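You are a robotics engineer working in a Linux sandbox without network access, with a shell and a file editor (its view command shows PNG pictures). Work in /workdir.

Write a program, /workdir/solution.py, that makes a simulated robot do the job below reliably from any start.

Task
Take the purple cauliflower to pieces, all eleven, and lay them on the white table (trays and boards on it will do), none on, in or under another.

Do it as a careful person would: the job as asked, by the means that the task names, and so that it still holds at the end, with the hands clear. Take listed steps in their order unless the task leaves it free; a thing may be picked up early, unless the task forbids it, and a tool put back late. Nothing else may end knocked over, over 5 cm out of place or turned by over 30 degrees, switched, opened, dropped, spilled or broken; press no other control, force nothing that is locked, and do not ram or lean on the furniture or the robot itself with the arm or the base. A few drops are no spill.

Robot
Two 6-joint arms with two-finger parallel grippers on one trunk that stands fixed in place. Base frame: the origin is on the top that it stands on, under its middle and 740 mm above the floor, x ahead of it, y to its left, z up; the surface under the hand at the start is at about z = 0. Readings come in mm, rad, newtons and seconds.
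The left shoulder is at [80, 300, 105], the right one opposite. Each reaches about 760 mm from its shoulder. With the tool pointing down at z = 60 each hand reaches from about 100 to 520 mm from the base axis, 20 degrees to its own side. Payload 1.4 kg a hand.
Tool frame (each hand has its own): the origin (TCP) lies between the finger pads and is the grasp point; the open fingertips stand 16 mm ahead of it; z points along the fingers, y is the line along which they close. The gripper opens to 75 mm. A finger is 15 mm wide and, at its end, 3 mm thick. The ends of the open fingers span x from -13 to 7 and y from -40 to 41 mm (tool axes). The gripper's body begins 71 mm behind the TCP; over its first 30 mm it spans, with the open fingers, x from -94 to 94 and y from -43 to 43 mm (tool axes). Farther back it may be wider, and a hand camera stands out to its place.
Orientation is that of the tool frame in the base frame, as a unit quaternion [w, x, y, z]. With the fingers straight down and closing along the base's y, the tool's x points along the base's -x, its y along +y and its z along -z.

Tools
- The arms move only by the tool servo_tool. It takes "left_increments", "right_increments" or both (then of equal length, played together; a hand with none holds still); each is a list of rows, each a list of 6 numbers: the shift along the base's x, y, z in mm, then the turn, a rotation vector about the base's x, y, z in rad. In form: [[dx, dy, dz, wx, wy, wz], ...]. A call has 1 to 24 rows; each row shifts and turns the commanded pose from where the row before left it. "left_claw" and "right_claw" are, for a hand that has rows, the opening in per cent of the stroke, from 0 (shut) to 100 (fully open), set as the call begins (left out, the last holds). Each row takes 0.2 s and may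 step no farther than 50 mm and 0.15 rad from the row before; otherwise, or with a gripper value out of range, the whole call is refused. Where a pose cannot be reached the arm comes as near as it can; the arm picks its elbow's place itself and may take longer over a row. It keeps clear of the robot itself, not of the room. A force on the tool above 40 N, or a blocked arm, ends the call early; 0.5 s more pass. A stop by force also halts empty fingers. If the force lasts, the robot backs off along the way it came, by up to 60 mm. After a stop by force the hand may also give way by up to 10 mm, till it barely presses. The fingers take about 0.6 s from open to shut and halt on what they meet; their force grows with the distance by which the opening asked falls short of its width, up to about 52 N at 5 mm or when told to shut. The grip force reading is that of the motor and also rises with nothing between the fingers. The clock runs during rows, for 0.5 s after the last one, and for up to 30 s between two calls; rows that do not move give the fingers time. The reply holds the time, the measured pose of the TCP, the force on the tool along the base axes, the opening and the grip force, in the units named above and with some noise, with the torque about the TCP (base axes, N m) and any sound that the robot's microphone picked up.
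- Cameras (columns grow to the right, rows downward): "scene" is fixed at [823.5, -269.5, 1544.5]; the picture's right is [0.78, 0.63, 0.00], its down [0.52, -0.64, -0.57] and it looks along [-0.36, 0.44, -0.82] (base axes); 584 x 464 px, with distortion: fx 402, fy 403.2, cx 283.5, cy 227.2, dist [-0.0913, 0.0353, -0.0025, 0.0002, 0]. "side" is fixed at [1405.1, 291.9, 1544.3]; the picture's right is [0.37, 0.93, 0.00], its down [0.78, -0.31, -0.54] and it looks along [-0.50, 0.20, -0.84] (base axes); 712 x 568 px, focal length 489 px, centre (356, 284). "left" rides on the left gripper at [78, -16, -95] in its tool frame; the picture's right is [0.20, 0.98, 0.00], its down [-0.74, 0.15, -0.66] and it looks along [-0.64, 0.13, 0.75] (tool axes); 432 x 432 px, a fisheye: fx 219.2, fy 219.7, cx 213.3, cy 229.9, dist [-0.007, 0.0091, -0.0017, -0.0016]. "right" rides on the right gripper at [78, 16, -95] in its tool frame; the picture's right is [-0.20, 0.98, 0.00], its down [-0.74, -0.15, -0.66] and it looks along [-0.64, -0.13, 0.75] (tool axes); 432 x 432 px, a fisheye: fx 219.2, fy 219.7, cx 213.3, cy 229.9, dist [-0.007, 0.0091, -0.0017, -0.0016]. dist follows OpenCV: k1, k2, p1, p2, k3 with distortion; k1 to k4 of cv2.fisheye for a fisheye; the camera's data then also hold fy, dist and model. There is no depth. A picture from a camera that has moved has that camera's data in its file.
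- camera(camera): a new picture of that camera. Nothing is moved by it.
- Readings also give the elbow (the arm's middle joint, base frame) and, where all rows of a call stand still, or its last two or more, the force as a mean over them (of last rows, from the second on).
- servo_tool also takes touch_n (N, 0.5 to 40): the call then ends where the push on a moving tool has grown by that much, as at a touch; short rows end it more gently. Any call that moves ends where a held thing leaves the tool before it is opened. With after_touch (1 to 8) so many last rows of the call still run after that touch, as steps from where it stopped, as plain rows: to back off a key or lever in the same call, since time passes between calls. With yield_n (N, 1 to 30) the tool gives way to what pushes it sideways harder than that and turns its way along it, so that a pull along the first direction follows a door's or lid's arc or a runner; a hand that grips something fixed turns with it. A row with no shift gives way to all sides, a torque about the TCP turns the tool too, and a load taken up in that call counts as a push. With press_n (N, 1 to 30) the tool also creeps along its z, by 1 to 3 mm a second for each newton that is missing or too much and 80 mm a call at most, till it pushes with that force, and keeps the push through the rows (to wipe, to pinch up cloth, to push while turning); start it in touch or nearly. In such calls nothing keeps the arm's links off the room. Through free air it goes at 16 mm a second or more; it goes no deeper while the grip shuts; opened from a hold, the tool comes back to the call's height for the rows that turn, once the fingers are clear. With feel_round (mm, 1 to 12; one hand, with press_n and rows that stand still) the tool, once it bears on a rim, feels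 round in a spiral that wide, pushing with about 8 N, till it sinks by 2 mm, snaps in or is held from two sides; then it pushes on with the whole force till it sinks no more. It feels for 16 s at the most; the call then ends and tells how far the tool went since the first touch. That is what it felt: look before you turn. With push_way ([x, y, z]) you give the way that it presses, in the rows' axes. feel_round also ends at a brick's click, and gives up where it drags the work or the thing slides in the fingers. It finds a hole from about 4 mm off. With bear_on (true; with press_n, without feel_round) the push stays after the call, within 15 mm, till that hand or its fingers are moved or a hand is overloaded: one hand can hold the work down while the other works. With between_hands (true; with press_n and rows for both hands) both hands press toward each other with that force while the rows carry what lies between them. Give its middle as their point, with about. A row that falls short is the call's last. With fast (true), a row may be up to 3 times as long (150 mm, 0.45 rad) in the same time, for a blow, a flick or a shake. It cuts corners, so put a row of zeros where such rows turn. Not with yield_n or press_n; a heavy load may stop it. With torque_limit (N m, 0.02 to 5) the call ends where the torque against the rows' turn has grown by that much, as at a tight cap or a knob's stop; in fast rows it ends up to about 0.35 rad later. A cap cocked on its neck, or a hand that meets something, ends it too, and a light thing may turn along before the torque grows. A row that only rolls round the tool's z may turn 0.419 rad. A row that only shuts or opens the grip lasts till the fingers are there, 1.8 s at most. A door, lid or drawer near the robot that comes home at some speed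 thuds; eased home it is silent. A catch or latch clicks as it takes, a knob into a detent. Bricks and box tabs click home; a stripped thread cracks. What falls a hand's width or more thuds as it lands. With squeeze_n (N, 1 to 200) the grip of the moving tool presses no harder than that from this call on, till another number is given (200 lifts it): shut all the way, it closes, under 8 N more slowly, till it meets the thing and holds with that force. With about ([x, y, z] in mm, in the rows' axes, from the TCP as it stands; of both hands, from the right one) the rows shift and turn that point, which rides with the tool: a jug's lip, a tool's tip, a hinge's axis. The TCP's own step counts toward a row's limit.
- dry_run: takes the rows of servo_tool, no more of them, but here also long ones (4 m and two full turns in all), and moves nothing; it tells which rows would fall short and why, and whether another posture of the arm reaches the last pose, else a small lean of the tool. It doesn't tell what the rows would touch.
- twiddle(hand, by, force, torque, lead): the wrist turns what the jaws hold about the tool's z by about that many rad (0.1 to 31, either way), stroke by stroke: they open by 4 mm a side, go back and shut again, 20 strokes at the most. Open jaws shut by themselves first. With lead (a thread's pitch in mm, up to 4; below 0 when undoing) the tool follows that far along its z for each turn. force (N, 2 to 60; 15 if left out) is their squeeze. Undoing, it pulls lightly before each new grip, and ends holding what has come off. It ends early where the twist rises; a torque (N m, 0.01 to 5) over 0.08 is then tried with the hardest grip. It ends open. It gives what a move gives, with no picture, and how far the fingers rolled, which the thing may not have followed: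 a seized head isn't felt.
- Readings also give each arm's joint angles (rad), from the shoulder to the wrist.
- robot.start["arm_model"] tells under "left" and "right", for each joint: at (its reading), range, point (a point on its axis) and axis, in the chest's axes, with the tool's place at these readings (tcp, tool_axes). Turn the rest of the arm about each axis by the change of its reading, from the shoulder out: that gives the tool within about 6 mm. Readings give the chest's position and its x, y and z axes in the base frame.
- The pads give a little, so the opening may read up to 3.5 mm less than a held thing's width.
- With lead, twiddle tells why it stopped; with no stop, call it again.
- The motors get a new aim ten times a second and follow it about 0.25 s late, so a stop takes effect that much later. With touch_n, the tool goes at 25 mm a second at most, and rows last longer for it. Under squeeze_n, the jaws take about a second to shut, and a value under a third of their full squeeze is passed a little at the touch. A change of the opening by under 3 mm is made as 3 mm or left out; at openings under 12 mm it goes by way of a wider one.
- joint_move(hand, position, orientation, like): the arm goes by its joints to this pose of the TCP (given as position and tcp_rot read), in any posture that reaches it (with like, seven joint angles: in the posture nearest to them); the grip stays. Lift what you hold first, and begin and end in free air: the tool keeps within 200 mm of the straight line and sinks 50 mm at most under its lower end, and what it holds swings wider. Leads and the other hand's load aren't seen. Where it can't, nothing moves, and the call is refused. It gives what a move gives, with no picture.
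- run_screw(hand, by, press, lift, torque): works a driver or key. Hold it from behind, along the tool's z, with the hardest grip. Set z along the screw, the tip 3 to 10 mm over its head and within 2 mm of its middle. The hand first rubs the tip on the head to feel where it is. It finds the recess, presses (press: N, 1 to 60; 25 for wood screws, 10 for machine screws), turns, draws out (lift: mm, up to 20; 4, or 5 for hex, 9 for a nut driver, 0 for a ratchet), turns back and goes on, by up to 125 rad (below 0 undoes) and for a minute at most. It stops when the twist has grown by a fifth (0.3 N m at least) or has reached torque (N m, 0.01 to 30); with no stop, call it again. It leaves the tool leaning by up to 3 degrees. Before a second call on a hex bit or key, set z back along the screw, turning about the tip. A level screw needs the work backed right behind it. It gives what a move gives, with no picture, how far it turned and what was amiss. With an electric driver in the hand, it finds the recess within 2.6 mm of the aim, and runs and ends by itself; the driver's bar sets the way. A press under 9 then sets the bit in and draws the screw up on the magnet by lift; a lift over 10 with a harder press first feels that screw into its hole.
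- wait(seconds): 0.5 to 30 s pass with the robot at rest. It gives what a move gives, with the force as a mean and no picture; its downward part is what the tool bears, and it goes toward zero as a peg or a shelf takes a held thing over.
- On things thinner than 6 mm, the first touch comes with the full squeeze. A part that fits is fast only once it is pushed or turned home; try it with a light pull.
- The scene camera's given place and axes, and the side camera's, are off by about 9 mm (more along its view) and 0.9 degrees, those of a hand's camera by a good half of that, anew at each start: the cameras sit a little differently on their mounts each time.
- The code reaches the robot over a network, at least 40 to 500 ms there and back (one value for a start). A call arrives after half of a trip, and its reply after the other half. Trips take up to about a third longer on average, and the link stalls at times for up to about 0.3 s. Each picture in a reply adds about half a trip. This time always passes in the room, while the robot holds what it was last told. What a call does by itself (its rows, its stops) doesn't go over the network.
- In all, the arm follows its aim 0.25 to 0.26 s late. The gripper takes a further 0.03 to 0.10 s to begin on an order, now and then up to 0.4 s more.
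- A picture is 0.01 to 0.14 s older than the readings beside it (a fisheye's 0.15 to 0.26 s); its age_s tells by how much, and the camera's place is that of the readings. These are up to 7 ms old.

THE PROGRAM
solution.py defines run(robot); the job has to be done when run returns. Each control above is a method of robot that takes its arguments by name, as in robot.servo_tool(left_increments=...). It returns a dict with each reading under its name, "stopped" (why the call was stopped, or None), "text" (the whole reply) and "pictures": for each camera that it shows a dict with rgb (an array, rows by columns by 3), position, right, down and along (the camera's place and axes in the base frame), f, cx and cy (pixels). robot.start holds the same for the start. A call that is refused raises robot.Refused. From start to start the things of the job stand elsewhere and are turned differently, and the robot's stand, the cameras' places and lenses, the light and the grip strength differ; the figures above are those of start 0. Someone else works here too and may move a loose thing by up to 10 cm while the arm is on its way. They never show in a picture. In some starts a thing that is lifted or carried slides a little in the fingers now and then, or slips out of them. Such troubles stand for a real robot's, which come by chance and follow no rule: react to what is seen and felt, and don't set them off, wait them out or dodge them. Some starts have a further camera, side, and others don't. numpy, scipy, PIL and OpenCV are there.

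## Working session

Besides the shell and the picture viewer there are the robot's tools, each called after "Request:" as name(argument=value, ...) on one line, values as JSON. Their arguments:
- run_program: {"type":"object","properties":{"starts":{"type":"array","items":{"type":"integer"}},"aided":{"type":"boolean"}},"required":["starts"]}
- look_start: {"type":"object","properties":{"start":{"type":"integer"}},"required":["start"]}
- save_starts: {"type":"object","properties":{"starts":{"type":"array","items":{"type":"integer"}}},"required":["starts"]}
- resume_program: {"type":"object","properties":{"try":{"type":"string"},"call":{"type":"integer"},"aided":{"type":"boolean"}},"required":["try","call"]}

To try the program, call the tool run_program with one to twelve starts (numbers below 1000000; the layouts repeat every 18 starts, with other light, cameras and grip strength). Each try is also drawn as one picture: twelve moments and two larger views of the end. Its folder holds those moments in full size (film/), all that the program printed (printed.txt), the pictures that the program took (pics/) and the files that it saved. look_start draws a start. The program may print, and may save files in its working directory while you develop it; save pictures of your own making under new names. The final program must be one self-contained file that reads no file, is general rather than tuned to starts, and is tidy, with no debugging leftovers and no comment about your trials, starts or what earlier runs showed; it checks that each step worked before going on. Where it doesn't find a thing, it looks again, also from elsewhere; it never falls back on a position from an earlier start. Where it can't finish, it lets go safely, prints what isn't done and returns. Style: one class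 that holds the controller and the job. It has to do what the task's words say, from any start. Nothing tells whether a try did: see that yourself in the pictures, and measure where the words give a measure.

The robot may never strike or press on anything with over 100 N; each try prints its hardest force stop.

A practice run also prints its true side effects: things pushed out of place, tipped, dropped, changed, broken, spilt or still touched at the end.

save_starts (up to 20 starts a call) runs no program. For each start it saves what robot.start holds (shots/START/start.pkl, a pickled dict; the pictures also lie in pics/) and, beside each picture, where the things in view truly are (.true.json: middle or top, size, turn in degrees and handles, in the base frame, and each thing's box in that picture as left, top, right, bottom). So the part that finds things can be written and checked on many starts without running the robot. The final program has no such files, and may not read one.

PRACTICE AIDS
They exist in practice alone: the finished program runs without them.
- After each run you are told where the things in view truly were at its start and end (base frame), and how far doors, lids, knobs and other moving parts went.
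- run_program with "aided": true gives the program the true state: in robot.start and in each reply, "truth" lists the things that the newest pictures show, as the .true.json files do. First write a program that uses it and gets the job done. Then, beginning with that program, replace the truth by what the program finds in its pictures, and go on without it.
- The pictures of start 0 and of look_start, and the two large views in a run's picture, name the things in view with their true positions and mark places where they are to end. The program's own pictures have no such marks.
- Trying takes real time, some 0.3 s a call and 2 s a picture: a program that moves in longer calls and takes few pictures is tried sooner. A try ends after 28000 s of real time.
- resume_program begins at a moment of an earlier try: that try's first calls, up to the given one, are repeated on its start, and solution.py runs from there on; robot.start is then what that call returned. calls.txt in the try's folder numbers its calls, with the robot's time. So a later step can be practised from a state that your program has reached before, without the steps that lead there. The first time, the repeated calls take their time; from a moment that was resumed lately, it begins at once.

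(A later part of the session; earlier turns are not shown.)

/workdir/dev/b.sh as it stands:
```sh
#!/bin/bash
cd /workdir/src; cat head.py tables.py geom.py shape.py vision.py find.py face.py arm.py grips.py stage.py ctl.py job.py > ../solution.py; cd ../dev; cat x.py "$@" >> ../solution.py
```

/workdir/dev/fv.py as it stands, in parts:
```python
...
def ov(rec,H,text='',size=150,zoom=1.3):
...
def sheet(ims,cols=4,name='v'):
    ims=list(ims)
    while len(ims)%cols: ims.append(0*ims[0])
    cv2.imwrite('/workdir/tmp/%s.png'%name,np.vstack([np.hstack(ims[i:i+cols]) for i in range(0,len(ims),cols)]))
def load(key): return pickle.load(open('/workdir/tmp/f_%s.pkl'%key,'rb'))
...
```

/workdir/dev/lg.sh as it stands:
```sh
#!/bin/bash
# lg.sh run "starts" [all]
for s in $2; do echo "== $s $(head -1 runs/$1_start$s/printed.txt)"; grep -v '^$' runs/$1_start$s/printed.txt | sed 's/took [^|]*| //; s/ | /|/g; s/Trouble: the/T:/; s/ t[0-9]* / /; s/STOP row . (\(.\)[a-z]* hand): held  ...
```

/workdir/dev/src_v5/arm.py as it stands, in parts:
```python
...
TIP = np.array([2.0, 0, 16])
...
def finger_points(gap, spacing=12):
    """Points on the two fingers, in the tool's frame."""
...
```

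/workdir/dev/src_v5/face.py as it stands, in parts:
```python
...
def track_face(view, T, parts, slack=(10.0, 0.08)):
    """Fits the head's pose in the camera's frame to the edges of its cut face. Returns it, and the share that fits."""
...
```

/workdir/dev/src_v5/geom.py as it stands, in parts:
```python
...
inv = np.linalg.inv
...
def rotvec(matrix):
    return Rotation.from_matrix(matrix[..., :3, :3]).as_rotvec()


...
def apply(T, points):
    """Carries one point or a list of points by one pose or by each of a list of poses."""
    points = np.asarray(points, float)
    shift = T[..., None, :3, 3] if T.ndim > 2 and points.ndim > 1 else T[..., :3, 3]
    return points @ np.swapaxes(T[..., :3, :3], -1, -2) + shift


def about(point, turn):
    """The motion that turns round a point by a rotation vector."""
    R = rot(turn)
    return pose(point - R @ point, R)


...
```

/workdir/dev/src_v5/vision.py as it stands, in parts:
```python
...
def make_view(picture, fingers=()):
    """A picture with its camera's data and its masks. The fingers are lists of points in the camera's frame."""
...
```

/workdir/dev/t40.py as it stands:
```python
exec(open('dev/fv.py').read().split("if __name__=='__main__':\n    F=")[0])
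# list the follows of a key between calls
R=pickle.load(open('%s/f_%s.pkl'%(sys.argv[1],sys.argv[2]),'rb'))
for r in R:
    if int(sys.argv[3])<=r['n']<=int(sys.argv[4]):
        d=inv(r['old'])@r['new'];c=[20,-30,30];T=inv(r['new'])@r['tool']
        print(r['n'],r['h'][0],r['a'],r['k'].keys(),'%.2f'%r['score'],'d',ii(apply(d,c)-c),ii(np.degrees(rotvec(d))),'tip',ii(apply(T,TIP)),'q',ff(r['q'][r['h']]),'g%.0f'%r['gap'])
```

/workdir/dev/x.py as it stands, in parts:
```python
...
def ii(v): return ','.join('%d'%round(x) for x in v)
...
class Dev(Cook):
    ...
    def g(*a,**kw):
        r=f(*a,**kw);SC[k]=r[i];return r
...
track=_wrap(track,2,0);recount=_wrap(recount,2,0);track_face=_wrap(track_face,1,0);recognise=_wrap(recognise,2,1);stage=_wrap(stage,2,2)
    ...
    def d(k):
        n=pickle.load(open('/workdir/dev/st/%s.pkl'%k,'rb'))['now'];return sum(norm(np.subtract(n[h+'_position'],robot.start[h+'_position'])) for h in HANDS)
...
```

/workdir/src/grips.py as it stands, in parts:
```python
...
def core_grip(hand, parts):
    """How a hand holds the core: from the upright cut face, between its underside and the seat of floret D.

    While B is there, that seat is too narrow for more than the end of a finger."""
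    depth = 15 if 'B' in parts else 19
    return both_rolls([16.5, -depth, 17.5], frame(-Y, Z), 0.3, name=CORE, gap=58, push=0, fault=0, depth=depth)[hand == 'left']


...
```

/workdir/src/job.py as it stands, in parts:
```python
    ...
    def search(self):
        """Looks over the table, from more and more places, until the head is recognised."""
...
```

```bash
cd /workdir && W=420 bash dev/lg.sh 137 74 all | tail -12; W=420 bash dev/lg.sh 147 "84" all | sed -n '9,12p'; cat dev/t32.py | head -20; cat dev/t42.py
```

```text
@318 ACFK: INSPECT|l0.48 -7,-7,-2 14° |HOLD 0.48 -6,-5,-8 -2,-13,5° g33.6|st1 388,4,81 up0.9|0.57|
@324 ACFK: l0.55 6,8,4 15° |hold 0.55 0,-1,-4 -4,1,-2° g33.6|st11 250,43,266 up0.5|Fr f1.8 s1|26,-47,5/26,-47,39 g31|g29|BLOCKEDr|pull False F19 (17:18) g29,33|T: floret does not come off
@357 ACFK: INSPECT|HOLD 0.44 0,0,-3 -8,1,-2° g33.4|st1 362,5,87 up1.0|0.62|
@362 ACFK: hold 0.54 1,-1,-3 -5,1,-2° g33.4|st12 303,50,242 up0.5|Fr f1.8 s1|r0.41!|T: head is not where it was
@375 ACFK: INSPECT|HOLD 0.47 0,1,-3 -11,2,-1° g33.1|st1 381,3,89 up1.0|0.68|
@382 ACFK: hold 0.58 0,0,-3 -10,2,-2° g33.1|st11 277,20,257 up0.9|Fr f3.5 s-1|r0.38!|18,-46,4/18,-46,38 g30|g29|<pop>|+F23 (21:18) g29,33|new 529,-226|lay 544,-128|
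@418 ACK: hold 0.48 -1,1,-2 -13,2,-1° g32.9|st7 465,5,125 up0.1|Cr f0.4 s1|r0.41!|38,-38,1/38,-38,39 g35|g31|<pop>|+F21 (19:18) g31,33|lay 407,-22|
@453 AK: HOLD 0.53 -2,2,-2 -13,1,-1° g32.6|st5 327,25,119 up0.3|Ar f0.0 s1|56,-12,1/56,-12,32 g28|g26|SECURE|hold 0.76 3,-2,2 1,1,-2° g34.8|<pop>|+F23 (21:17) g24,34|new 357,-122|lay 276,-45|
@498 K: INSPECT|HOLD 0.74 5,-1,0 -1,1,-5° g33.6|st1 318,10,98 up0.9|0.00|
@505 K: 
@506 K: lay 399,220|
END @514 cpu85 K
@135 ACEFHIJK: hold 0.73 -2,-1,0 -2,1,0° g36.4|st10 374,34,152 up0.5|Ir f0.0 s1|-34,-17,21/-1,-16,37 g34|g25|<pop>|+F21 (19:19) g22,36|lay 385,-128|
@165 ACEFHJK: hold 0.80 -2,-1,1 -3,2,-1° g36.4|st19 407,173,225 up0.6|Jr f9.3 s-1|-18,-34,5/-19,-34,46 g38|g34|SECURE|hold 0.66 0,-2,0 1,-1,0° g36.9|<pop>|+F20 (17:20) g34,37|new 397,-261|lay 285,-146|
@203 ACEFHK: hold 0.62 0,-3,0 1,-1,2° g36.7|st9 310,29,179 up0.4|Hr f0.0 s1|-5,-44,1/-5,-43,45 g41|g38|<pop>|+F21 (19:20) g38,36|lay 485,-150|
@233 ACEFK: hold 0.55 -3,-1,2 2,0,-1° g36.4|st7 317,90,168 up0.6|Er f0.0 s1|4,-46,42/34,-23,49 g35|g31|<pop>|+F25 (29:26) g31,35|new 434,-122|lay 161,-112|
exec(open('dev/fv.py').read().split("if __name__=='__main__':\n    F=")[0])
ims=[]
for a in sys.argv[2:]:
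    key,n=a.split(':');R=pickle.load(open('%s/f_%s.pkl'%(sys.argv[1],key),'rb'))
    for m in n.split(','):
        r=min(R,key=lambda r:abs(r['n']-int(m)));ims.append(ov(r,r['new'],'%s %.2f'%(r['parts'],r['score']),130,1.25))
sheet(ims,5)
import pickle,glob,sys,numpy as np,re
for run in sys.argv[1:]:
  for d in sorted(glob.glob('runs/%s_start*'%run)):
    k=open(d+'/printed.txt').readline().split()[1];o=[]
    for f in sorted(glob.glob('dev/st/%s_*.pkl'%k),key=lambda f:int(f.split('_')[-1][:-4])):
        s=pickle.load(open(f,'rb'))
        if s['held']=='K':
            h=s['carrier'];o.append('%.0f/%.1f'%(s['now'][h+'_gripper_force'],s['now'][h+'_finger_gap']))
    print(d[-2:],' '.join(o[:12]))
```

```bash
cd /workdir && W=420 bash dev/lg.sh 137 74 all | sed -n '8,13p'; python3 dev/t42.py 147; python3 dev/t40.py tmp/b147 d824 235 320; python3 dev/t32.py tmp/b147 d824:234,269,275,277,279,292,310,316 d1969:262,292,297,302
```

```text
@122 ABCEFHIJK: hold 0.62 -1,-2,0 -1,-2,-1° g34.6|st6 361,57,103 up0.3|Br f0.0 s-1|70,-16,37/48,-18,61 g30|w12 65,-15,30 g30|<pop>|w12 50,0,25 g30|g27|+F10 (8:8) wig g27,35|lay 356,-230|
@155 ACEFHIJK: hold 0.67 0,-2,-1 -3,-4,-2° g34.6|st10 407,19,167 up0.5|Ir f0.0 s1|-32,-21,17/1,-20,33 g35|g24|<pop>|+F23 (21:18) g21,34|lay 428,-141|
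@190 ACEFHJK: hold 0.67 -1,-1,-1 -3,-6,-3° g34.3|st10 282,23,237 up0.4|Hr f1.0 s1|-1,-43,0/-1,-44,53 g50|<pop>|g39|<pop, thud>|+F10 (8:7) wig g38,34|lay 572,-249|
@223 ACEFJK: INSPECT|HOLD 0.49 2,-1,-2 -6,-2,-2° g34.3|st1 379,3,77 up1.0|CENSUS ACEFK|0.66|
@231 ACEFK: hold 0.56 1,-1,-1 -4,-2,-4° g34.3|st7 311,32,214 up0.7|Er f0.0 s1|5,-45,39/35,-22,47 g35|g30|SECURE|HOLD 0.58 -1,-1,1 -3,0,0° g34.3|HOLD 0.60 0,-2,-3 -4,1,0° g33.8|<pop>|+F14 (8:6) g30,34|lay 276,-152|
@285 ACFK: hold 0.56 -1,-2,-2 -3,0,-1° g33.8|st10 266,36,262 up0.5|Fr f1.8 s1|22,-46,4/22,-46,38 g31|g29|BLOCKEDr|pull False F19 (17:19) g30,34|T: floret does not come off
78 44/37.1 41/36.7 40/36.7 40/36.3 42/36.7 41/36.3 39/35.9 38/35.9 38/35.9 38/35.5 36/35.5 37/35.5
79 50/36.8 48/36.8 47/36.4 46/36.4 48/37.1 46/36.4 49/36.4 48/36.0 46/36.0 46/35.7 46/35.7
80 44/36.9 42/36.6 39/36.0 38/36.0 41/36.3 38/36.0 38/36.0
81 48/36.5 47/36.2 46/36.2 44/35.8 46/35.5 45/35.2 51/34.6 51/34.6 51/32.0 48/33.6 47/33.3 48/34.6
82 49/37.0 47/36.8 46/36.6 46/36.4 48/36.8 47/36.4 45/36.2 45/36.2 44/36.0 43/35.8 43/35.8
83 46/37.0 44/36.6 43/36.6 42/36.3 42/36.3 41/36.3 42/36.3 44/36.6 43/36.6 42/36.3 41/36.0 40/35.6
84 38/37.4 41/36.7 39/36.4 39/36.4 42/36.7 40/36.4 38/34.6
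85 44/37.1 42/37.1 43/37.1 42/36.7 42/37.1 40/36.7 40/36.7 40/36.4 39/36.4 38/36.4 38/36.4
86 42/37.0 42/36.7 40/36.7 40/36.5 43/37.0 39/36.5 42/35.6 43/35.6 42/35.4 41/35.4 41/35.1 39/35.1
87 42/36.9 40/36.7 39/36.7 43/35.9 44/35.9 42/35.9 41/36.9 40/36.7 42/33.8 42/33.8 42/36.7 42/36.7
88 50/36.9 50/36.9 50/36.7 49/36.7 49/36.4 51/36.9 49/36.7 49/36.7 48/36.7 48/36.4 47/36.4 47/36.4
89 44/37.0 44/37.0 44/36.6 43/36.6 42/36.6 43/36.6 42/36.3 41/35.9 39/35.5 37/35.5 37/35.5 37/35.1
239 r ((14, 0.1), False) dict_keys(['count']) 0.71 d -3,5,-1 -3,7,2 tip 41,-105,91 q 0.48,-0.41,2.20,0.44,0.62,-1.90 g58
241 r ((4, 0.04), False) dict_keys([]) 0.63 d -2,-1,0 -1,0,1 tip 29,-61,64 q 0.65,-0.25,2.07,0.45,0.71,-1.80 g58
243 r ((4, 0.04), False) dict_keys([]) 0.63 d 1,-2,1 0,-1,-1 tip 21,-40,50 q 0.73,-0.21,2.06,0.36,0.78,-1.74 g58
269 l ((5, 0.12),) dict_keys(['face']) 0.38 d 0,0,0 0,0,0 tip 20,-20,18 q 0.09,-0.26,2.26,-0.00,1.02,0.38 g35
274 r ((14, 0.1), False) dict_keys(['count']) 0.44 d 0,2,13 -8,1,-1 tip 30,-128,-10 q 0.19,-0.52,2.79,-1.01,0.41,-0.33 g57
276 r ((4, 0.04), False) dict_keys([]) 0.45 d 3,4,0 -5,2,-2 tip 12,-83,13 q 0.32,-0.40,2.46,-0.60,0.40,-0.53 g57
278 r ((4, 0.04), False) dict_keys([]) 0.49 d 0,3,-2 -1,-1,-1 tip 21,-60,21 q 0.40,-0.29,2.29,-0.35,0.42,-0.67 g57
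286 l ((4, 0.08),) dict_keys(['face']) 0.27 d 0,0,0 0,0,0 tip 16,-20,19 q 0.34,-0.03,1.94,0.54,0.52,1.72 g50
289 l ((4, 0.08),) dict_keys(['face']) 0.33 d 0,0,0 0,0,0 tip 17,-19,17 q 0.34,0.00,1.89,0.63,0.52,1.65 g50
292 l ((5, 0.12),) dict_keys(['face']) 0.25 d 0,0,0 0,0,0 tip 16,-18,19 q 0.34,0.01,1.89,0.63,0.52,1.65 g0
294 l ((4, 0.08),) dict_keys(['face']) 0.27 d 0,0,0 0,0,0 tip 16,-18,19 q 0.34,0.01,1.89,0.63,0.52,1.65 g49
298 l ((4, 0.08),) dict_keys(['face']) 0.25 d 0,0,0 0,0,0 tip 18,-19,16 q 0.34,-0.00,1.92,0.61,0.52,1.67 g49
304 l ((5, 0.12),) dict_keys(['face']) 0.33 d 0,0,0 0,0,0 tip 21,-20,9 q 0.34,-0.00,1.94,0.62,0.52,1.66 g0
312 r ((8, 0.15),) dict_keys([]) 0.26 d 0,0,0 0,0,0 tip 23,-48,18 q 0.51,-0.10,2.68,-1.20,0.69,-0.37 g28
313 r ((8, 0.15),) dict_keys(['guesses']) 0.24 d 0,0,0 0,0,0 tip 23,-48,18 q 0.51,-0.10,2.68,-1.20,0.69,-0.37 g28
315 l ((14, 0.1), True) dict_keys(['count']) 0.50 d 12,10,-3 10,8,-23 tip -59,38,4 q 0.02,0.16,1.74,1.22,0.41,1.02 g58
```

View /workdir/tmp/v.png

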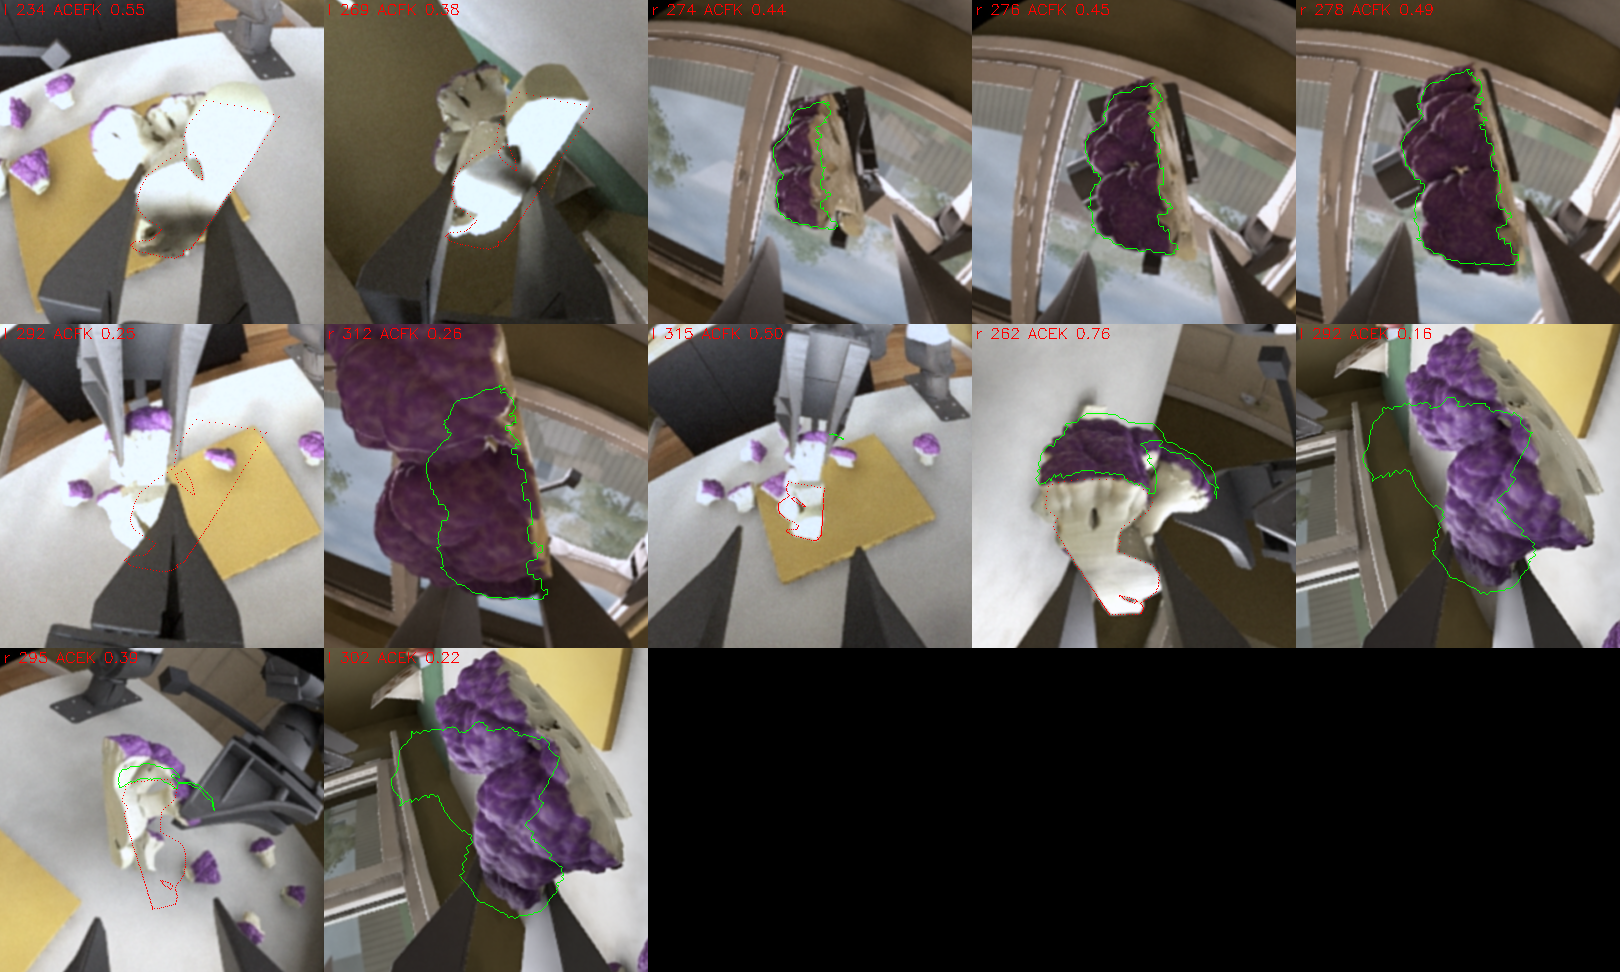

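```bash
cd /workdir && python3 dev/t42.py 137 | cut -c1-100; python3 - <<'E'
import re,glob,collections
D=collections.defaultdict(list)
for f in glob.glob('/workdir/runs/14[5-7]_start*/printed.txt')+glob.glob('/workdir/runs/137_start*/printed.txt'):
    for l in open(f):
        m=re.search(r'\| ([A-J])([lr]) f[\d.]+ s(-?1) \|(?:[^|]*see[^|]*\|)* ?[-\d,]+/[-\d,]+ g(\d+) \|(.*)',l)
        if m and 'st' in l:
            if '137' in f and m[1] in 'HJ': continue
            g2=re.search(r'(?:^|\|) g(\d+) \|',m[5]);ok='pull True' in l and 'Trouble' not in l
            D[m[1]].append('%s%s%s'%(m[4],'>'+g2[1] if g2 else '','' if ok else '!'))
for k in 'GBIJHEFCA': print(k,' '.join(sorted(D[k])))
E
```

```text
66 52/36.8 52/36.8 50/36.5 50/36.5 50/36.3 49/35.9 48/35.9 45/35.3 45/35.3 44/35.3 45/35.3 44/35.3
67 48/36.6 49/36.3 47/36.3 47/36.0 47/36.0 46/36.0 46/36.0 44/33.2 44/33.2
68 52/37.1 52/36.8 50/36.4 48/36.0 46/35.7 55/35.3 55/35.3 54/36.8 52/36.4 51/36.4 50/36.0 50/36.0
69 52/37.0 50/36.6 48/36.3 47/36.3 47/36.3
70 53/37.2 52/36.9 50/36.6 50/36.6 49/36.6 48/36.6 48/36.3
71 45/37.2 43/37.0 43/36.8 43/36.5 41/36.1 41/36.1 44/35.3 43/35.1 46/34.2 40/37.0 41/36.8
72 51/36.2 51/36.2 49/36.0 48/35.8 48/35.8
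73 51/36.4 51/36.4 51/36.4 52/36.9 51/36.5 50/36.5 50/36.5 48/36.2 52/34.6 51/34.6 48/36.9 47/36.7
74 46/36.0 50/34.6 50/34.6 48/34.3 48/34.3 48/34.3 52/33.8 51/33.6 50/33.6 49/33.4 49/33.4 48/33.1
75 50/36.4 49/36.1 49/36.1 49/36.1 48/35.9 48/35.9 50/35.2 49/35.1 48/34.8 47/34.6 46/34.6
76 42/36.5 41/36.1 43/35.3 42/35.0 40/35.0 44/34.2 44/33.8 41/35.0 40/34.6 45/34.2 44/33.8 43/33.8
77 43/37.0 42/36.7 42/36.7 46/36.1 45/36.1 45/36.1 45/36.1 48/36.7 41/35.3 41/35.3 41/35.3 46/35.3
G 21>18 22>19 22>20 22>20 23>20 23>20 24>21 24>21 24>21 24>22 24>22 25>21 25>21 25>21 25>21 25>21 25>22 25>22 26>22 26>23 26>23 27>23 37>20 38>22
B 28>27 29>26 29>27 30>26 30>26 30>27 30>27 30>27 30>27 30>27 30>27 31>26 31>26 31>26 31>27 31>27 31>27 31>27 31>27 31>27 32>26 32>27 32>27 42>27
I 25>23 27>23 28>24 29>23 29>23 29>24 29>24 29>24 29>24! 29>25 30>24 30>24 30>24 30>24! 30>24! 30>25 30>25 30>25! 30>27 31>24 31>24! 31>24! 31>25 33>22 33>24 34>24! 34>25 35>23 35>23! 35>24 35>24 36>24
J 35>33 35>34 36>33 36>34 37>34 37>34 38>34 38>34 38>34 38>34 38>34 39>34 39>34 39>36
H 40>38 41>38 41>38 41>38 42>38 42>38 42>38 42>38 42>38 42>38 42>39 43>38 43>38 51>39
E 32>30 32>31! 33>30 33>30 33>30 33>30 33>30 33>30! 33>30! 33>31 33>31! 34>30 34>30 34>30 34>30 34>30! 34>30! 34>31 34>31! 35>30 35>30 35>30 35>30 35>30 35>30 35>30! 35>31 35>31 35>31! 36>30
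F 28>25! 29>28! 30>28 30>28! 30>29 31>29 31>29 31>29 31>29 31>29 31>29 31>29 31>29 31>29! 31>29! 31>29! 32>28 32>29 32>29 32>30 32>30 33>29 34>30 40>40!
C 32>30 32>31 32>31 32>31 33>30 33>31 33>31 33>31 34>30 34>30 34>31 34>31 34>31 35>30 35>31 35>31 35>31 35>31
A 26>24 26>24 26>25 26>25 27>25 27>25 27>25 27>25 27>25 27>26 28>24 28>26 28>26 28>26 28>26! 29>25 29>26 29>26
```

```bash
cd /workdir && cat src/find.py; sed -n '95,189p' src/vision.py
```

```text
def blobs(view, least):
    """The purple patches of a picture, the largest first, each as its pixels."""
    count, labels, stats, _ = cv2.connectedComponentsWithStats(view.mask)
    order = [i for i in np.argsort(-stats[:, cv2.CC_STAT_AREA]) if i and stats[i, cv2.CC_STAT_AREA] >= least]
    return [np.argwhere(labels == i)[:, ::-1].astype(float) for i in order]


def at_height(view, camera, pixels, height):
    """Where the rays through pixels meet a level plane."""
    ways = rays(view, pixels) @ camera[:3, :3].T
    return camera[:3, 3] + ways * ((height - camera[2, 3]) / np.minimum(ways[..., 2:], -0.02))


def find_board(view, camera, near):
    """The pose of the top of the yellow board round a point, roughly; None if there is none."""
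    grid = np.stack(np.meshgrid(np.arange(-240, 241, 3.0), np.arange(-240, 241, 3.0), [0]), -1)[:, :, 0] + [*near[:2], BOARD[2]]
    pixels = project(view, apply(inv(camera), grid))
    known = within(view, pixels) & (sample(view.dark + view.mask, pixels) < 0.5)
    vote = (np.clip((sample(view.yellow, pixels) - 0.22) * 10, -1, 1) * known).astype(np.float32)
    tried = []
    for turn in np.radians(np.arange(0, 180, 4)):
        inside = (np.abs((grid - grid[80, 80])[25:-25, 25:-25] @ rot(turn * Z)) < BOARD).all(-1)
        _, score, _, (u, v) = cv2.minMaxLoc(cv2.filter2D(vote, -1, inside.astype(np.float32) / inside.sum()))
        tried.append((score, pose(grid[v, u], rot(turn * Z))))
    score, B = max(tried, key=lambda item: item[0])
    return B if score > 0.25 else None


def recognise(view, camera, blob, parts, rests, board):
    """Finds the head that makes a purple patch by trying it in each resting pose at every turn round the vertical."""
    real = np.zeros_like(view.grey)
    real[blob[:, 1].astype(int), blob[:, 0].astype(int)] = 1
    tried = []
    for rest in rests:
        for turn in np.radians(np.arange(0, 360, 15)):
            T = pose(axes=rot(turn * Z)) @ rest
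            dome = apply(T, SHAPE.cells[np.isin(SHAPE.owner, list(parts))]).mean(0)
            T = pose(at_height(view, camera, blob.mean(0), dome[2]) - dome) @ T
            for again in (True, False):
                mask = render(view, inv(camera) @ T, parts)[0]
                if again and mask.any():
                    real_at, drawn_at = at_height(view, camera, [blob.mean(0), np.argwhere(mask).mean(0)[::-1]], dome[2])
                    T = pose(real_at - drawn_at) @ T
            tried.append(((mask * real).sum() / np.maximum(mask, real).sum(), T))
    best, B = (None, None, 0.0), None if board is None else inv(camera) @ board
    for _, T in sorted(tried, key=lambda item: -item[0])[:8]:
        best = max(best, track(view, inv(camera) @ T, B, parts, (10, 0.1), (20, 10, 5, 3)), key=lambda fit: fit[2])
        if best[2] > 0.7:
            break
    return best


def aligned(view, T, parts):
    """A rough pose of the head in the camera's frame, moved so that it covers the purple patch that suits it best."""
    drawn = np.argwhere(render(view, T, parts)[0] > view.fingers)[:, ::-1]
    near = [blob for blob in blobs(view, len(drawn) / 3) if len(drawn) and norm(blob.mean(0) - drawn.mean(0)) < 130]
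    if not near:
        return T
    middle = apply(T, np.mean([SHAPE.bodies[name].middle for name in parts], 0))
    was, now = rays(view, [drawn.mean(0), near[0].mean(0)])
    scale = np.clip(np.sqrt(len(drawn) / len(near[0])), 0.7, 1.4)
    return pose(scale * rot(np.cross(was, now)) @ middle - middle) @ T


def recount(view, starts, B, parts, loose, slack):
    """Like track, from some starts, for a head that may have other florets than was thought. Also returns its parts.

    Of the florets that it was thought to have, a number were heard to come loose."""
    middle, thought = np.array([15, -25, 25]), len(parts)
    pixel = norm(apply(starts[0], middle)) / view.focal[0]
    near = np.max([render(view, T, FLORETS)[0] for T in starts], 0)
    near = (ndimage.maximum_filter(near, int(24 / pixel)) > 0) & (view.fingers == 0)

    def fit(parts):
        fits = []
        for start in starts:
            T, board, score = track(view, start, B, parts, slack)
            drawn = render(view, T, parts)[0]
            wrong = ndimage.binary_opening((drawn != view.mask) & near, iterations=round(1.3 / pixel)).sum() * pixel ** 2
            off = np.array([norm(apply(T, middle) - apply(start, middle)), apart(T, start)[1]]) / slack
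            unheard = max(thought - len(parts) - loose, len(parts) - thought, 0)
            fits.append(SimpleNamespace(found=(T, board, score, parts), drawn=drawn, cost=wrong + 40 * off @ off + 200 * unheard - 200 * score))
        return min(fits, key=lambda fit: fit.cost)

    best = fit(parts)
    for _ in range(4):
        T, _, _, parts = best.found
        rivals = []
        for changed in (''.join(sorted(set(parts) ^ {name})) for name in FLORETS):
            differs = (render(view, T, changed)[0] != best.drawn) & near
            if (differs & (best.drawn != view.mask)).sum() > max(0.3 * differs.sum(), 60 / pixel ** 2):
                rivals.append(fit(changed))
        rival = min(rivals, key=lambda fit: fit.cost, default=best)
        if rival.cost > best.cost - 60:
            break
        best = rival
    return best.found


def fingertip(view, apex, root):
    """The pixel of a dark fingertip's apex before a light ground, near where apex and root of the finger are expected."""
    along = unit(apex - root)
    across = np.array([-along[1], along[0]])
    ahead, aside = np.arange(-45, 30, 0.25), np.arange(-32, 32.1, 0.25)
    strip = sample(cv2.GaussianBlur(view.grey, (0, 0), 0.5), apex + ahead[:, None, None] * along + aside[:, None] * across)
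    light, dark, base = np.percentile(strip[-120:], 60), np.percentile(strip[:80], 8), slice(0, 40)
    for _ in range(2):
        labels, count = ndimage.label(strip < (light + dark) / 2)
        sizes = np.bincount(labels[base].ravel(), minlength=count + 2)
        finger = labels == 1 + sizes[1:].argmax()
        top = np.flatnonzero(finger.any(1)).max(initial=0)
        if not 60 < top < len(ahead) - 24 or not finger[top - 60:top].any():
            return None
        column = np.nonzero(finger[top - 6:top + 1])[1].mean()
        light = np.median(strip[top + 8:top + 24, max(0, int(column) - 20):int(column) + 20])
        dark, base = np.percentile(strip[top - 60:top][finger[top - 60:top]], 25), slice(top - 60, top - 20)
    return apex + ahead[top] * along + (aside[0] + 0.25 * column) * across


def true_mount(view, mount, gap):
    """Corrects a hand camera's pose in the tool's frame by where the two fingertips show; None if they do not fit."""
    tips = np.array([[7, side * (gap / 2 + 1.3), 16] for side in (-1, 1)])
    expected = [project(view, apply(inv(mount), points)) for points in (tips, tips * [1, 1.12, 1] - 30 * Z)]
    seen = [fingertip(view, apex, root) for apex, root in zip(*expected)]
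    if seen[0] is None or seen[1] is None:
        return None

    def moved(x):
        return pose(mount[:3, 3] + x[:3], rot(np.radians(x[3:])) @ mount[:3, :3])

    def misses(x):
        return np.r_[(project(view, apply(inv(moved(x)), tips)) - seen).ravel() / 0.4, x[:3] / 6, x[3:] / 0.4]

    fit = least_squares(misses, np.zeros(6))
    return moved(fit.x) if np.abs(fit.fun).max() < 3 else None
    drop = values[:, :-8] - values[:, 8:]
    best = (drop * (1 - 0.25 * np.abs(steps[4:-4]) / reach)).argmax(1)
    near = np.clip(drop - 0.6 * drop[np.arange(len(drop)), best, None], 0, None) * (np.abs(np.arange(drop.shape[1]) - best[:, None]) < 5)
    found = pixels + out * (near @ steps[4:-4] / (near.sum(1) + 1e-9))[:, None]
    return found, (near.max(1, initial=0) > 0.4 * least) & (sample(view.fingers, found) < 0.5) & within(view, found)


def outline_matches(view, T, mask, seen, reach):
    """Points on the drawn purple's outline, its outward direction there, and where the real outline lies, if it does."""
    points = SHAPE.nodes[np.unique(SHAPE.quads[seen])]
    pixels = project(view, apply(T, points))
    soft = cv2.GaussianBlur(cv2.morphologyEx(mask, cv2.MORPH_CLOSE, np.ones((7, 7))), (0, 0), 2.0)
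    level = sample(soft, pixels)
    rim = np.flatnonzero((level < 0.68) & within(view, pixels) & (sample(view.fingers, pixels) < 0.5))
    rim = rim[np.argsort(level[rim])]
    rim = rim[np.unique(pixels[rim] // 5, axis=0, return_index=True)[1]]
    out = -unit(np.stack([sample(slope, pixels[rim]) for slope in np.gradient(soft)[::-1]], -1))
    return points[rim], out, *edge_matches(view, view.mask, pixels[rim], out, reach, 0.55)


def board_matches(view, B, reach):
    """Likewise for the outline of the board, whose top is at B in the camera's frame."""
    eye, points, outward = inv(B)[:3, 3], [], []
    for way in (X, Y, -X, -Y):
        edge = way * BOARD - Z * BOARD * (eye @ way > np.abs(way) @ BOARD)
        points.append(edge + np.linspace(-0.9, 0.9, 25)[:, None] * np.cross(Z, way) * BOARD)
        outward.append(np.tile(way, (25, 1)))
    points, outward = np.vstack(points), np.vstack(outward)
    pixels = project(view, apply(B, points))
    out = unit(project(view, apply(B, points + np.cross(Z, outward))) - pixels)[:, ::-1] * [-1, 1]
    found, good = edge_matches(view, view.yellow.clip(0, None), pixels, out, reach, 0.17)
    return points, out, found, good & (sample(view.mask + view.dark, found + 3 * out) < 0.5) & within(view, pixels)


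def patch_matches(real, drawn, pixels, reach):
    """Where the patches of the drawn picture round some pixels lie in the real one, and how alike they are."""
    half = 8 + reach // 3
    pad = half + reach
    real, drawn = np.pad(real, pad), np.pad(drawn, pad)
    found, alike = pixels.copy(), np.zeros(len(pixels))
    for i, (x, y) in enumerate(np.round(pixels).astype(int) + pad):
        score = cv2.matchTemplate(real[y - pad:y + pad + 1, x - pad:x + pad + 1],
                                  drawn[y - half:y + half + 1, x - half:x + half + 1], cv2.TM_CCORR_NORMED)
        _, best, _, (u, v) = cv2.minMaxLoc(score)
        if 0 < u < 2 * reach and 0 < v < 2 * reach:
            low, high = score[[v, v - 1], [u - 1, u]], score[[v, v + 1], [u + 1, u]]
            found[i] += np.array([u, v]) - reach + 0.5 * (high - low) / (2 * best - low - high + 1e-9)
            alike[i] = best
    return found, alike


def track(view, T, B, parts, slack=(10.0, 0.08), reaches=(27, 12, 5, 3)):
    """Fits the poses of the head (T) and of the board that it lies on (B, or None) in the camera's frame to a picture.

    Returns both, and the share of the head's outline that fits."""
    start, light, real_mask = T, np.log(view.grey + 10), view.mask.astype(np.float32)
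    middle = np.mean([SHAPE.bodies[name].middle for name in parts], 0)
    trust = np.r_[np.repeat(1 / np.array(slack), 3), 0.02, 0.02, 2]
    for reach in reaches:
        mask, shade, seen, facing = render(view, T, parts)
        edge, out, found, good = outline_matches(view, T, mask, seen, reach)
        if good.sum() < 8:
            return start, B, 0.0
        cells = SHAPE.cells[seen[facing > 0.3]]
        pixels = project(view, apply(T, cells))
        pick = np.flatnonzero(within(view, pixels) & (sample(ndimage.minimum_filter(mask, 7), pixels) > 0.5))
        pick = pick[np.unique(pixels[pick] // (9 + reach // 3), axis=0, return_index=True)[1]]
        scale = 2.8 + 0.08 * reach
        real, drawn = contrast(light, real_mask, scale) * real_mask, contrast(shade, mask, scale) * mask
        spots, alike = patch_matches(real, drawn, pixels[pick], reach)
        matches = [(edge, out, found, 0.6 * good)]
        matches += [(cells[pick], np.tile(way, (len(pick), 1)), spots, np.clip(3 * (alike - 0.45), 0, 1)) for way in np.eye(2)]
        rim = board_matches(view, T if B is None else B, reach + 2)
        matches.append((*rim[:3], rim[3] * (B is not None)))
        points, ways, targets, weight = (np.concatenate(column) for column in zip(*matches))
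        on_board = np.arange(len(points)) >= len(points) - len(rim[0])
        for width in np.geomspace(reach, 0.7 + reach / 20, 12):
            plane = T if B is None else B
            there, pivot = np.where(on_board[:, None], apply(plane, points), apply(T, points)), apply(T, middle)
            now = project(view, there)
            slopes = 10 * np.stack([((project(view, there + 0.1 * way) - now) * ways).sum(1) for way in (X, Y, Z)], 1)
            miss = ((targets - now) * ways).sum(1)
            off = np.where(on_board | (np.arange(len(points)) < len(edge)), miss, norm(targets - now, axis=1))
            w = weight / (1 + (off / width) ** 2) / max(1, width / 3)
            turning = np.cross(there - pivot, slopes)
            sliding = np.c_[slopes @ plane[:3, :2], turning @ plane[:3, 2]] * on_board[:, None]
            back = np.r_[apply(start, middle) - pivot, rotvec(start[:3, :3] @ T[:3, :3].T), 0, 0, 0]
            rows = np.vstack([np.c_[slopes, turning, sliding] * w[:, None], np.diag(trust)])
            step = np.linalg.lstsq(rows, np.r_[miss * w, back * trust], rcond=None)[0]
            motion = pose(step[:3]) @ about(pivot, step[3:6])
            T = motion @ T
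            if B is not None:
                B = motion @ pose(B[:3, :2] @ step[6:8]) @ about(pivot, step[8] * B[:3, 2]) @ B
    pixel = norm(apply(T, middle)) / view.focal[0]
    return T, B, float(np.mean(good / (1 + (miss[:len(edge)] / max(1.5, 1.2 / pixel)) ** 2)))
```

```bash
cd /workdir && cat dev/fv.py | head -30; sed -n 1,89p src/face.py
```

```text
exec(open('dev/mock.py').read().split("if __name__")[0])
def ov(rec,H,text='',size=150,zoom=1.3):
    view=make_view(rec['pic']);im=view.soft.clip(0,255).astype(np.uint8)[...,::-1].copy();T=inv(rec['cam'])@H;parts=rec['parts']
    im=cv2.resize(im,None,fx=zoom,fy=zoom,interpolation=cv2.INTER_CUBIC)
    m=cv2.resize(render(view,T,parts)[0],im.shape[1::-1]);cv2.drawContours(im,cv2.findContours((m>0.5).astype(np.uint8),cv2.RETR_LIST,cv2.CHAIN_APPROX_NONE)[0],-1,(0,255,0),1)
    c=project(view,apply(T,np.mean([SHAPE.bodies[n].middle for n in parts],0))).astype(int).clip(size,432-size)
    if inv(T)[1,3]>0:
        for q in project(view,apply(T,face_edges(parts)[0])): cv2.circle(im,tuple(((q+.5)*zoom-.5).round().astype(int).tolist()),0,(0,0,255),-1)
    a=((c-size)*zoom).astype(int);w=int(2*size*zoom)-1
    im=im[a[1]:a[1]+w,a[0]:a[0]+w].copy();cv2.putText(im,'%s %d %s'%(rec['h'][0],rec['n'],text),(3,14),0,0.5,(0,0,255),1);return im
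def sheet(ims,cols=4,name='v'):
    ims=list(ims)
    while len(ims)%cols: ims.append(0*ims[0])
    cv2.imwrite('/workdir/tmp/%s.png'%name,np.vstack([np.hstack(ims[i:i+cols]) for i in range(0,len(ims),cols)]))
def load(key): return pickle.load(open('/workdir/tmp/f_%s.pkl'%key,'rb'))
if __name__=='__main__':
    F=load(sys.argv[1]);print([(r['n'],r['h'][0],round(r['score'],2)) for r in F])
    ns=list(map(int,sys.argv[2:]))
    if ns: sheet([ov(r,r['new'],'%.2f'%r['score']) for r in F if r['n'] in ns],min(4,len(ns)))


@functools.lru_cache(None)
def face_edges(parts):
    """Points round what is left of the upright cut face and round its hole, the outward direction and a weight for each."""
    drawn = np.zeros((440, 640), np.uint8)
    for corners, value in [(FACE[name], 1) for name in set(parts) & set(FACE)] + [(HOLE, 0)]:
        drawn = cv2.morphologyEx(drawn, cv2.MORPH_CLOSE, np.ones((5, 5)))
        cv2.fillPoly(drawn, [np.round(4 * (np.reshape(corners, (-1, 2)) + [60, 10])).astype(np.int32)], value)
    rim = np.vstack([ring[::8 if len(ring) > 200 else 5, 0] for ring in cv2.findContours(drawn, cv2.RETR_LIST, cv2.CHAIN_APPROX_NONE)[0]])
    down, right = np.gradient(cv2.GaussianBlur(drawn.astype(np.float32), (0, 0), 3))
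    out = -unit(np.c_[sample(right, rim), np.zeros(len(rim)), sample(down, rim)])
    points = np.c_[rim[:, 0] / 4 - 60, np.zeros(len(rim)), rim[:, 1] / 4 - 10]
    return points, out, np.where(norm(points - [-15, 0, 17], axis=1) < 8.5, 1.5, 1)


def track_face(view, T, parts, slack=(10.0, 0.08)):
    """Fits the head's pose in the camera's frame to the edges of its cut face. Returns it, and the share that fits."""
    points, outward, worth = face_edges(parts)
    pit = np.array([[-18.5, 0, 19.7], [-16, 0, 18.7], [-13.5, 0, 17], [-21, 0, 14], [-15, 0, 11], [-5, 0, 11], [-7, 0, 18], [-10, 0, 23]])
    middle, start = points.mean(0), T
    crowns = SHAPE.cells[render(view, T, parts)[2]]
    crowns = crowns[::len(crowns) // 120 + 1]
    purple = cv2.GaussianBlur(np.maximum(view.mask, 0.6 * np.maximum(view.dark, view.fingers)), (0, 0), 1.5)
    light = cv2.GaussianBlur(np.log(view.soft + 30), (0, 0), 0.8)
    slopes = [np.gradient(light[..., colour])[::-1] for colour in range(3)]
    cream = cv2.GaussianBlur(1 - np.maximum(view.dark, view.purple > 0.11).astype(np.float32), (0, 0), 1.0)

    def rounded(pixels):
        return tuple(np.moveaxis(np.round(pixels).astype(int).clip(0, np.array(light.shape[1::-1]) - 1), -1, 0)[::-1])

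    def seen_at(T):
        pixels = project(view, apply(T, points))
        along = unit(project(view, apply(T, points + 0.5 * np.cross(Y, outward))) - pixels)[..., ::-1] * [-1, 1]
        return pixels, along * np.sign(dot(along, project(view, apply(T, points + 0.5 * outward)) - pixels))[..., None]

    def edginess(pixels, out):
        at = rounded(pixels)
        drop = np.array([-right[at] * out[..., 0] - down[at] * out[..., 1] for right, down in slopes])
        twist = np.array([right[at] * out[..., 1] - down[at] * out[..., 0] for right, down in slopes])
        strength = np.maximum(drop - np.abs(twist), -0.5 * drop - np.abs(twist)).max(0).clip(0, None)
        return strength / (strength + 0.02) * cream[rounded(pixels - 2.5 * out)]

    def pit_depth(T):
        level = light[..., 1][rounded(project(view, apply(T, pit)))]
        return np.clip((np.sort(level[..., 3:])[..., 1] - level[..., :3].mean(-1) - 0.5 * np.ptp(level[..., 3:], axis=-1)) / 0.3, 0, 1)

    def merit(T):
        off = inv(start) @ T
        far = (norm(apply(off, middle) - middle, axis=-1) / slack[0]) ** 2 + (norm(rotvec(off), axis=-1) / slack[1]) ** 2
        crowned = purple[rounded(project(view, apply(T, crowns)))].sum(-1) / (len(crowns) + 20)
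        return edginess(*seen_at(T)) @ worth / worth.sum() + 0.15 * pit_depth(T) + 0.3 * crowned - 0.003 * far

    def moved(T, x):
        return T @ pose(x[..., :3]) @ pose(pit[1]) @ pose(axes=rot(x[..., 3:])) @ pose(-pit[1])

    def refined(T):
        for reach in (5, 3, 2):
            pixels, out = seen_at(T)
            steps = np.arange(-reach, reach + 0.1, 0.5)
            profile = edginess(pixels[:, None] + out[:, None] * steps[:, None], out[:, None])
            share = np.clip(profile - 0.8 * profile.max(1, keepdims=True), 0, None) * (np.abs(steps - steps[profile.argmax(1), None]) < 2)
            found, weight = pixels + out * (share @ steps / (share.sum(1) + 1e-9))[:, None], profile.max(1) * worth

            def misses(x):
                miss = dot(project(view, apply(moved(T, x), points)) - found, out)
                off = inv(start) @ moved(T, x)
                return np.r_[weight * miss / np.sqrt(1 + np.abs(miss)), (apply(off, middle) - middle) / slack[0], rotvec(off) / slack[1]]

            T = moved(T, least_squares(misses, np.zeros(6), x_scale=np.repeat([1, 0.02], 3), max_nfev=8).x)
        return T

    sight = unit(apply(start, pit[1]))
    sides = np.arange(-3 * slack[0] - 6, 3 * slack[0] + 6, 1.0)
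    shifted_poses = pose(np.stack(np.meshgrid(sides, sides), -1).reshape(-1, 2) @ frame(sight, Y)[:, :2].T) @ start
    promise = merit(shifted_poses) + 0.3 * pit_depth(shifted_poses)
    random, fits = np.random.default_rng(0), []
    for _ in range(3):
        tried = shifted_poses[promise.argmax(), None]
        promise[norm(shifted_poses[:, :3, 3] - tried[0, :3, 3], axis=1) < 7] = -9
        for spread in (1.3, 0.8, 0.5, 0.3, 0.15):
            x = random.normal(size=(700, 7)) * np.r_[np.full(3, 0.4 + spread / 2), np.full(3, spread * slack[1]), spread * slack[0]]
            parents = np.resize(tried, (700, 4, 4))
            tried = np.vstack([tried, pose(x[:, 6:] * unit(apply(parents, pit[1]))) @ moved(parents, x[:, :6])])
            tried = tried[np.argsort(-merit(tried))[:int(20 * spread)]]
        fits.append(refined(tried[0]))
    T = max(fits, key=merit)
    covered = sample(view.dark, seen_at(T)[0]).mean()
    return T, float(edginess(*seen_at(T)).mean() / max(0.6, 1 - covered) + 0.1 * (pit_depth(T) - 0.7))
```

```bash
cd /workdir && bash dev/b.sh && cat > dev/t50.py <<'E'
exec(open('dev/fv.py').read().split("if __name__=='__main__':\n    F=")[0])
import time
ims=[]
def rec(key,n): return min(pickle.load(open('tmp/b147/f_%s.pkl'%key,'rb')),key=lambda r:abs(r['n']-n))
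def vw(r):
    mount=inv(r['tool'])@r['cam']
    return make_view(r['pic'],np.split(apply(inv(mount),finger_points(r['gap'])),2))
r=rec('d824',269);view=vw(r)
for a in (0,-.25,.25,-.5,.5):
    H=r['tool']@about(TIP-10*Z,a*X)@inv(r['tool'])@r['old'];T,s=track_face(view,inv(r['cam'])@H,r['parts'],(5,.12));off=inv(core_grip('left','').pose)@inv(r['cam']@T)@r['tool'];print(a,'%.2f'%s,ii(apply(off,TIP)-TIP),ii(np.degrees(rotvec(off))));ims.append(ov(r,r['cam']@T,'%.2f %.2f'%(a,s),130,1.25))
for key,n in (('d824',312),('d1969',292)):
    r=rec(key,n);view=vw(r);res=[];t=time.time()
    for a in np.arange(-1.5,1.6,.25):
        H=r['tool']@about(TIP,a*Y)@inv(r['tool'])@r['old'];T,_,s=track(view,inv(r['cam'])@H,None,r['parts'],(8,.15));res.append((s,a,r['cam']@T))
    print(key,' '.join('%.2f:%.2f'%(a,s) for s,a,_ in res),time.time()-t)
    for s,a,H in sorted(res,key=lambda x:-x[0])[:2]: ims.append(ov(r,H,'%.2f %.2f'%(a,s),130,1.25))
sheet(ims,5)
E
python3 dev/t50.py
```

```text
0 0.38 -4,14,-3 -5,-6,14
-0.25 0.32 -14,10,-5 17,10,8
0.25 0.71 -4,3,-3 -14,-4,2
-0.5 0.33 -13,7,-1 23,12,7
0.5 0.72 -4,3,-3 -15,-4,3
d824 -1.50:0.19 -1.25:0.24 -1.00:0.25 -0.75:0.22 -0.50:0.35 -0.25:0.28 0.00:0.27 0.25:0.22 0.50:0.23 0.75:0.21 1.00:0.24 1.25:0.31 1.50:0.39 2.213052272796631
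d1969 -1.50:0.17 -1.25:0.13 -1.00:0.22 -0.75:0.21 -0.50:0.21 -0.25:0.22 0.00:0.16 0.25:0.13 0.50:0.10 0.75:0.12 1.00:0.00 1.25:0.00 1.50:0.00 1.7772250175476074
```

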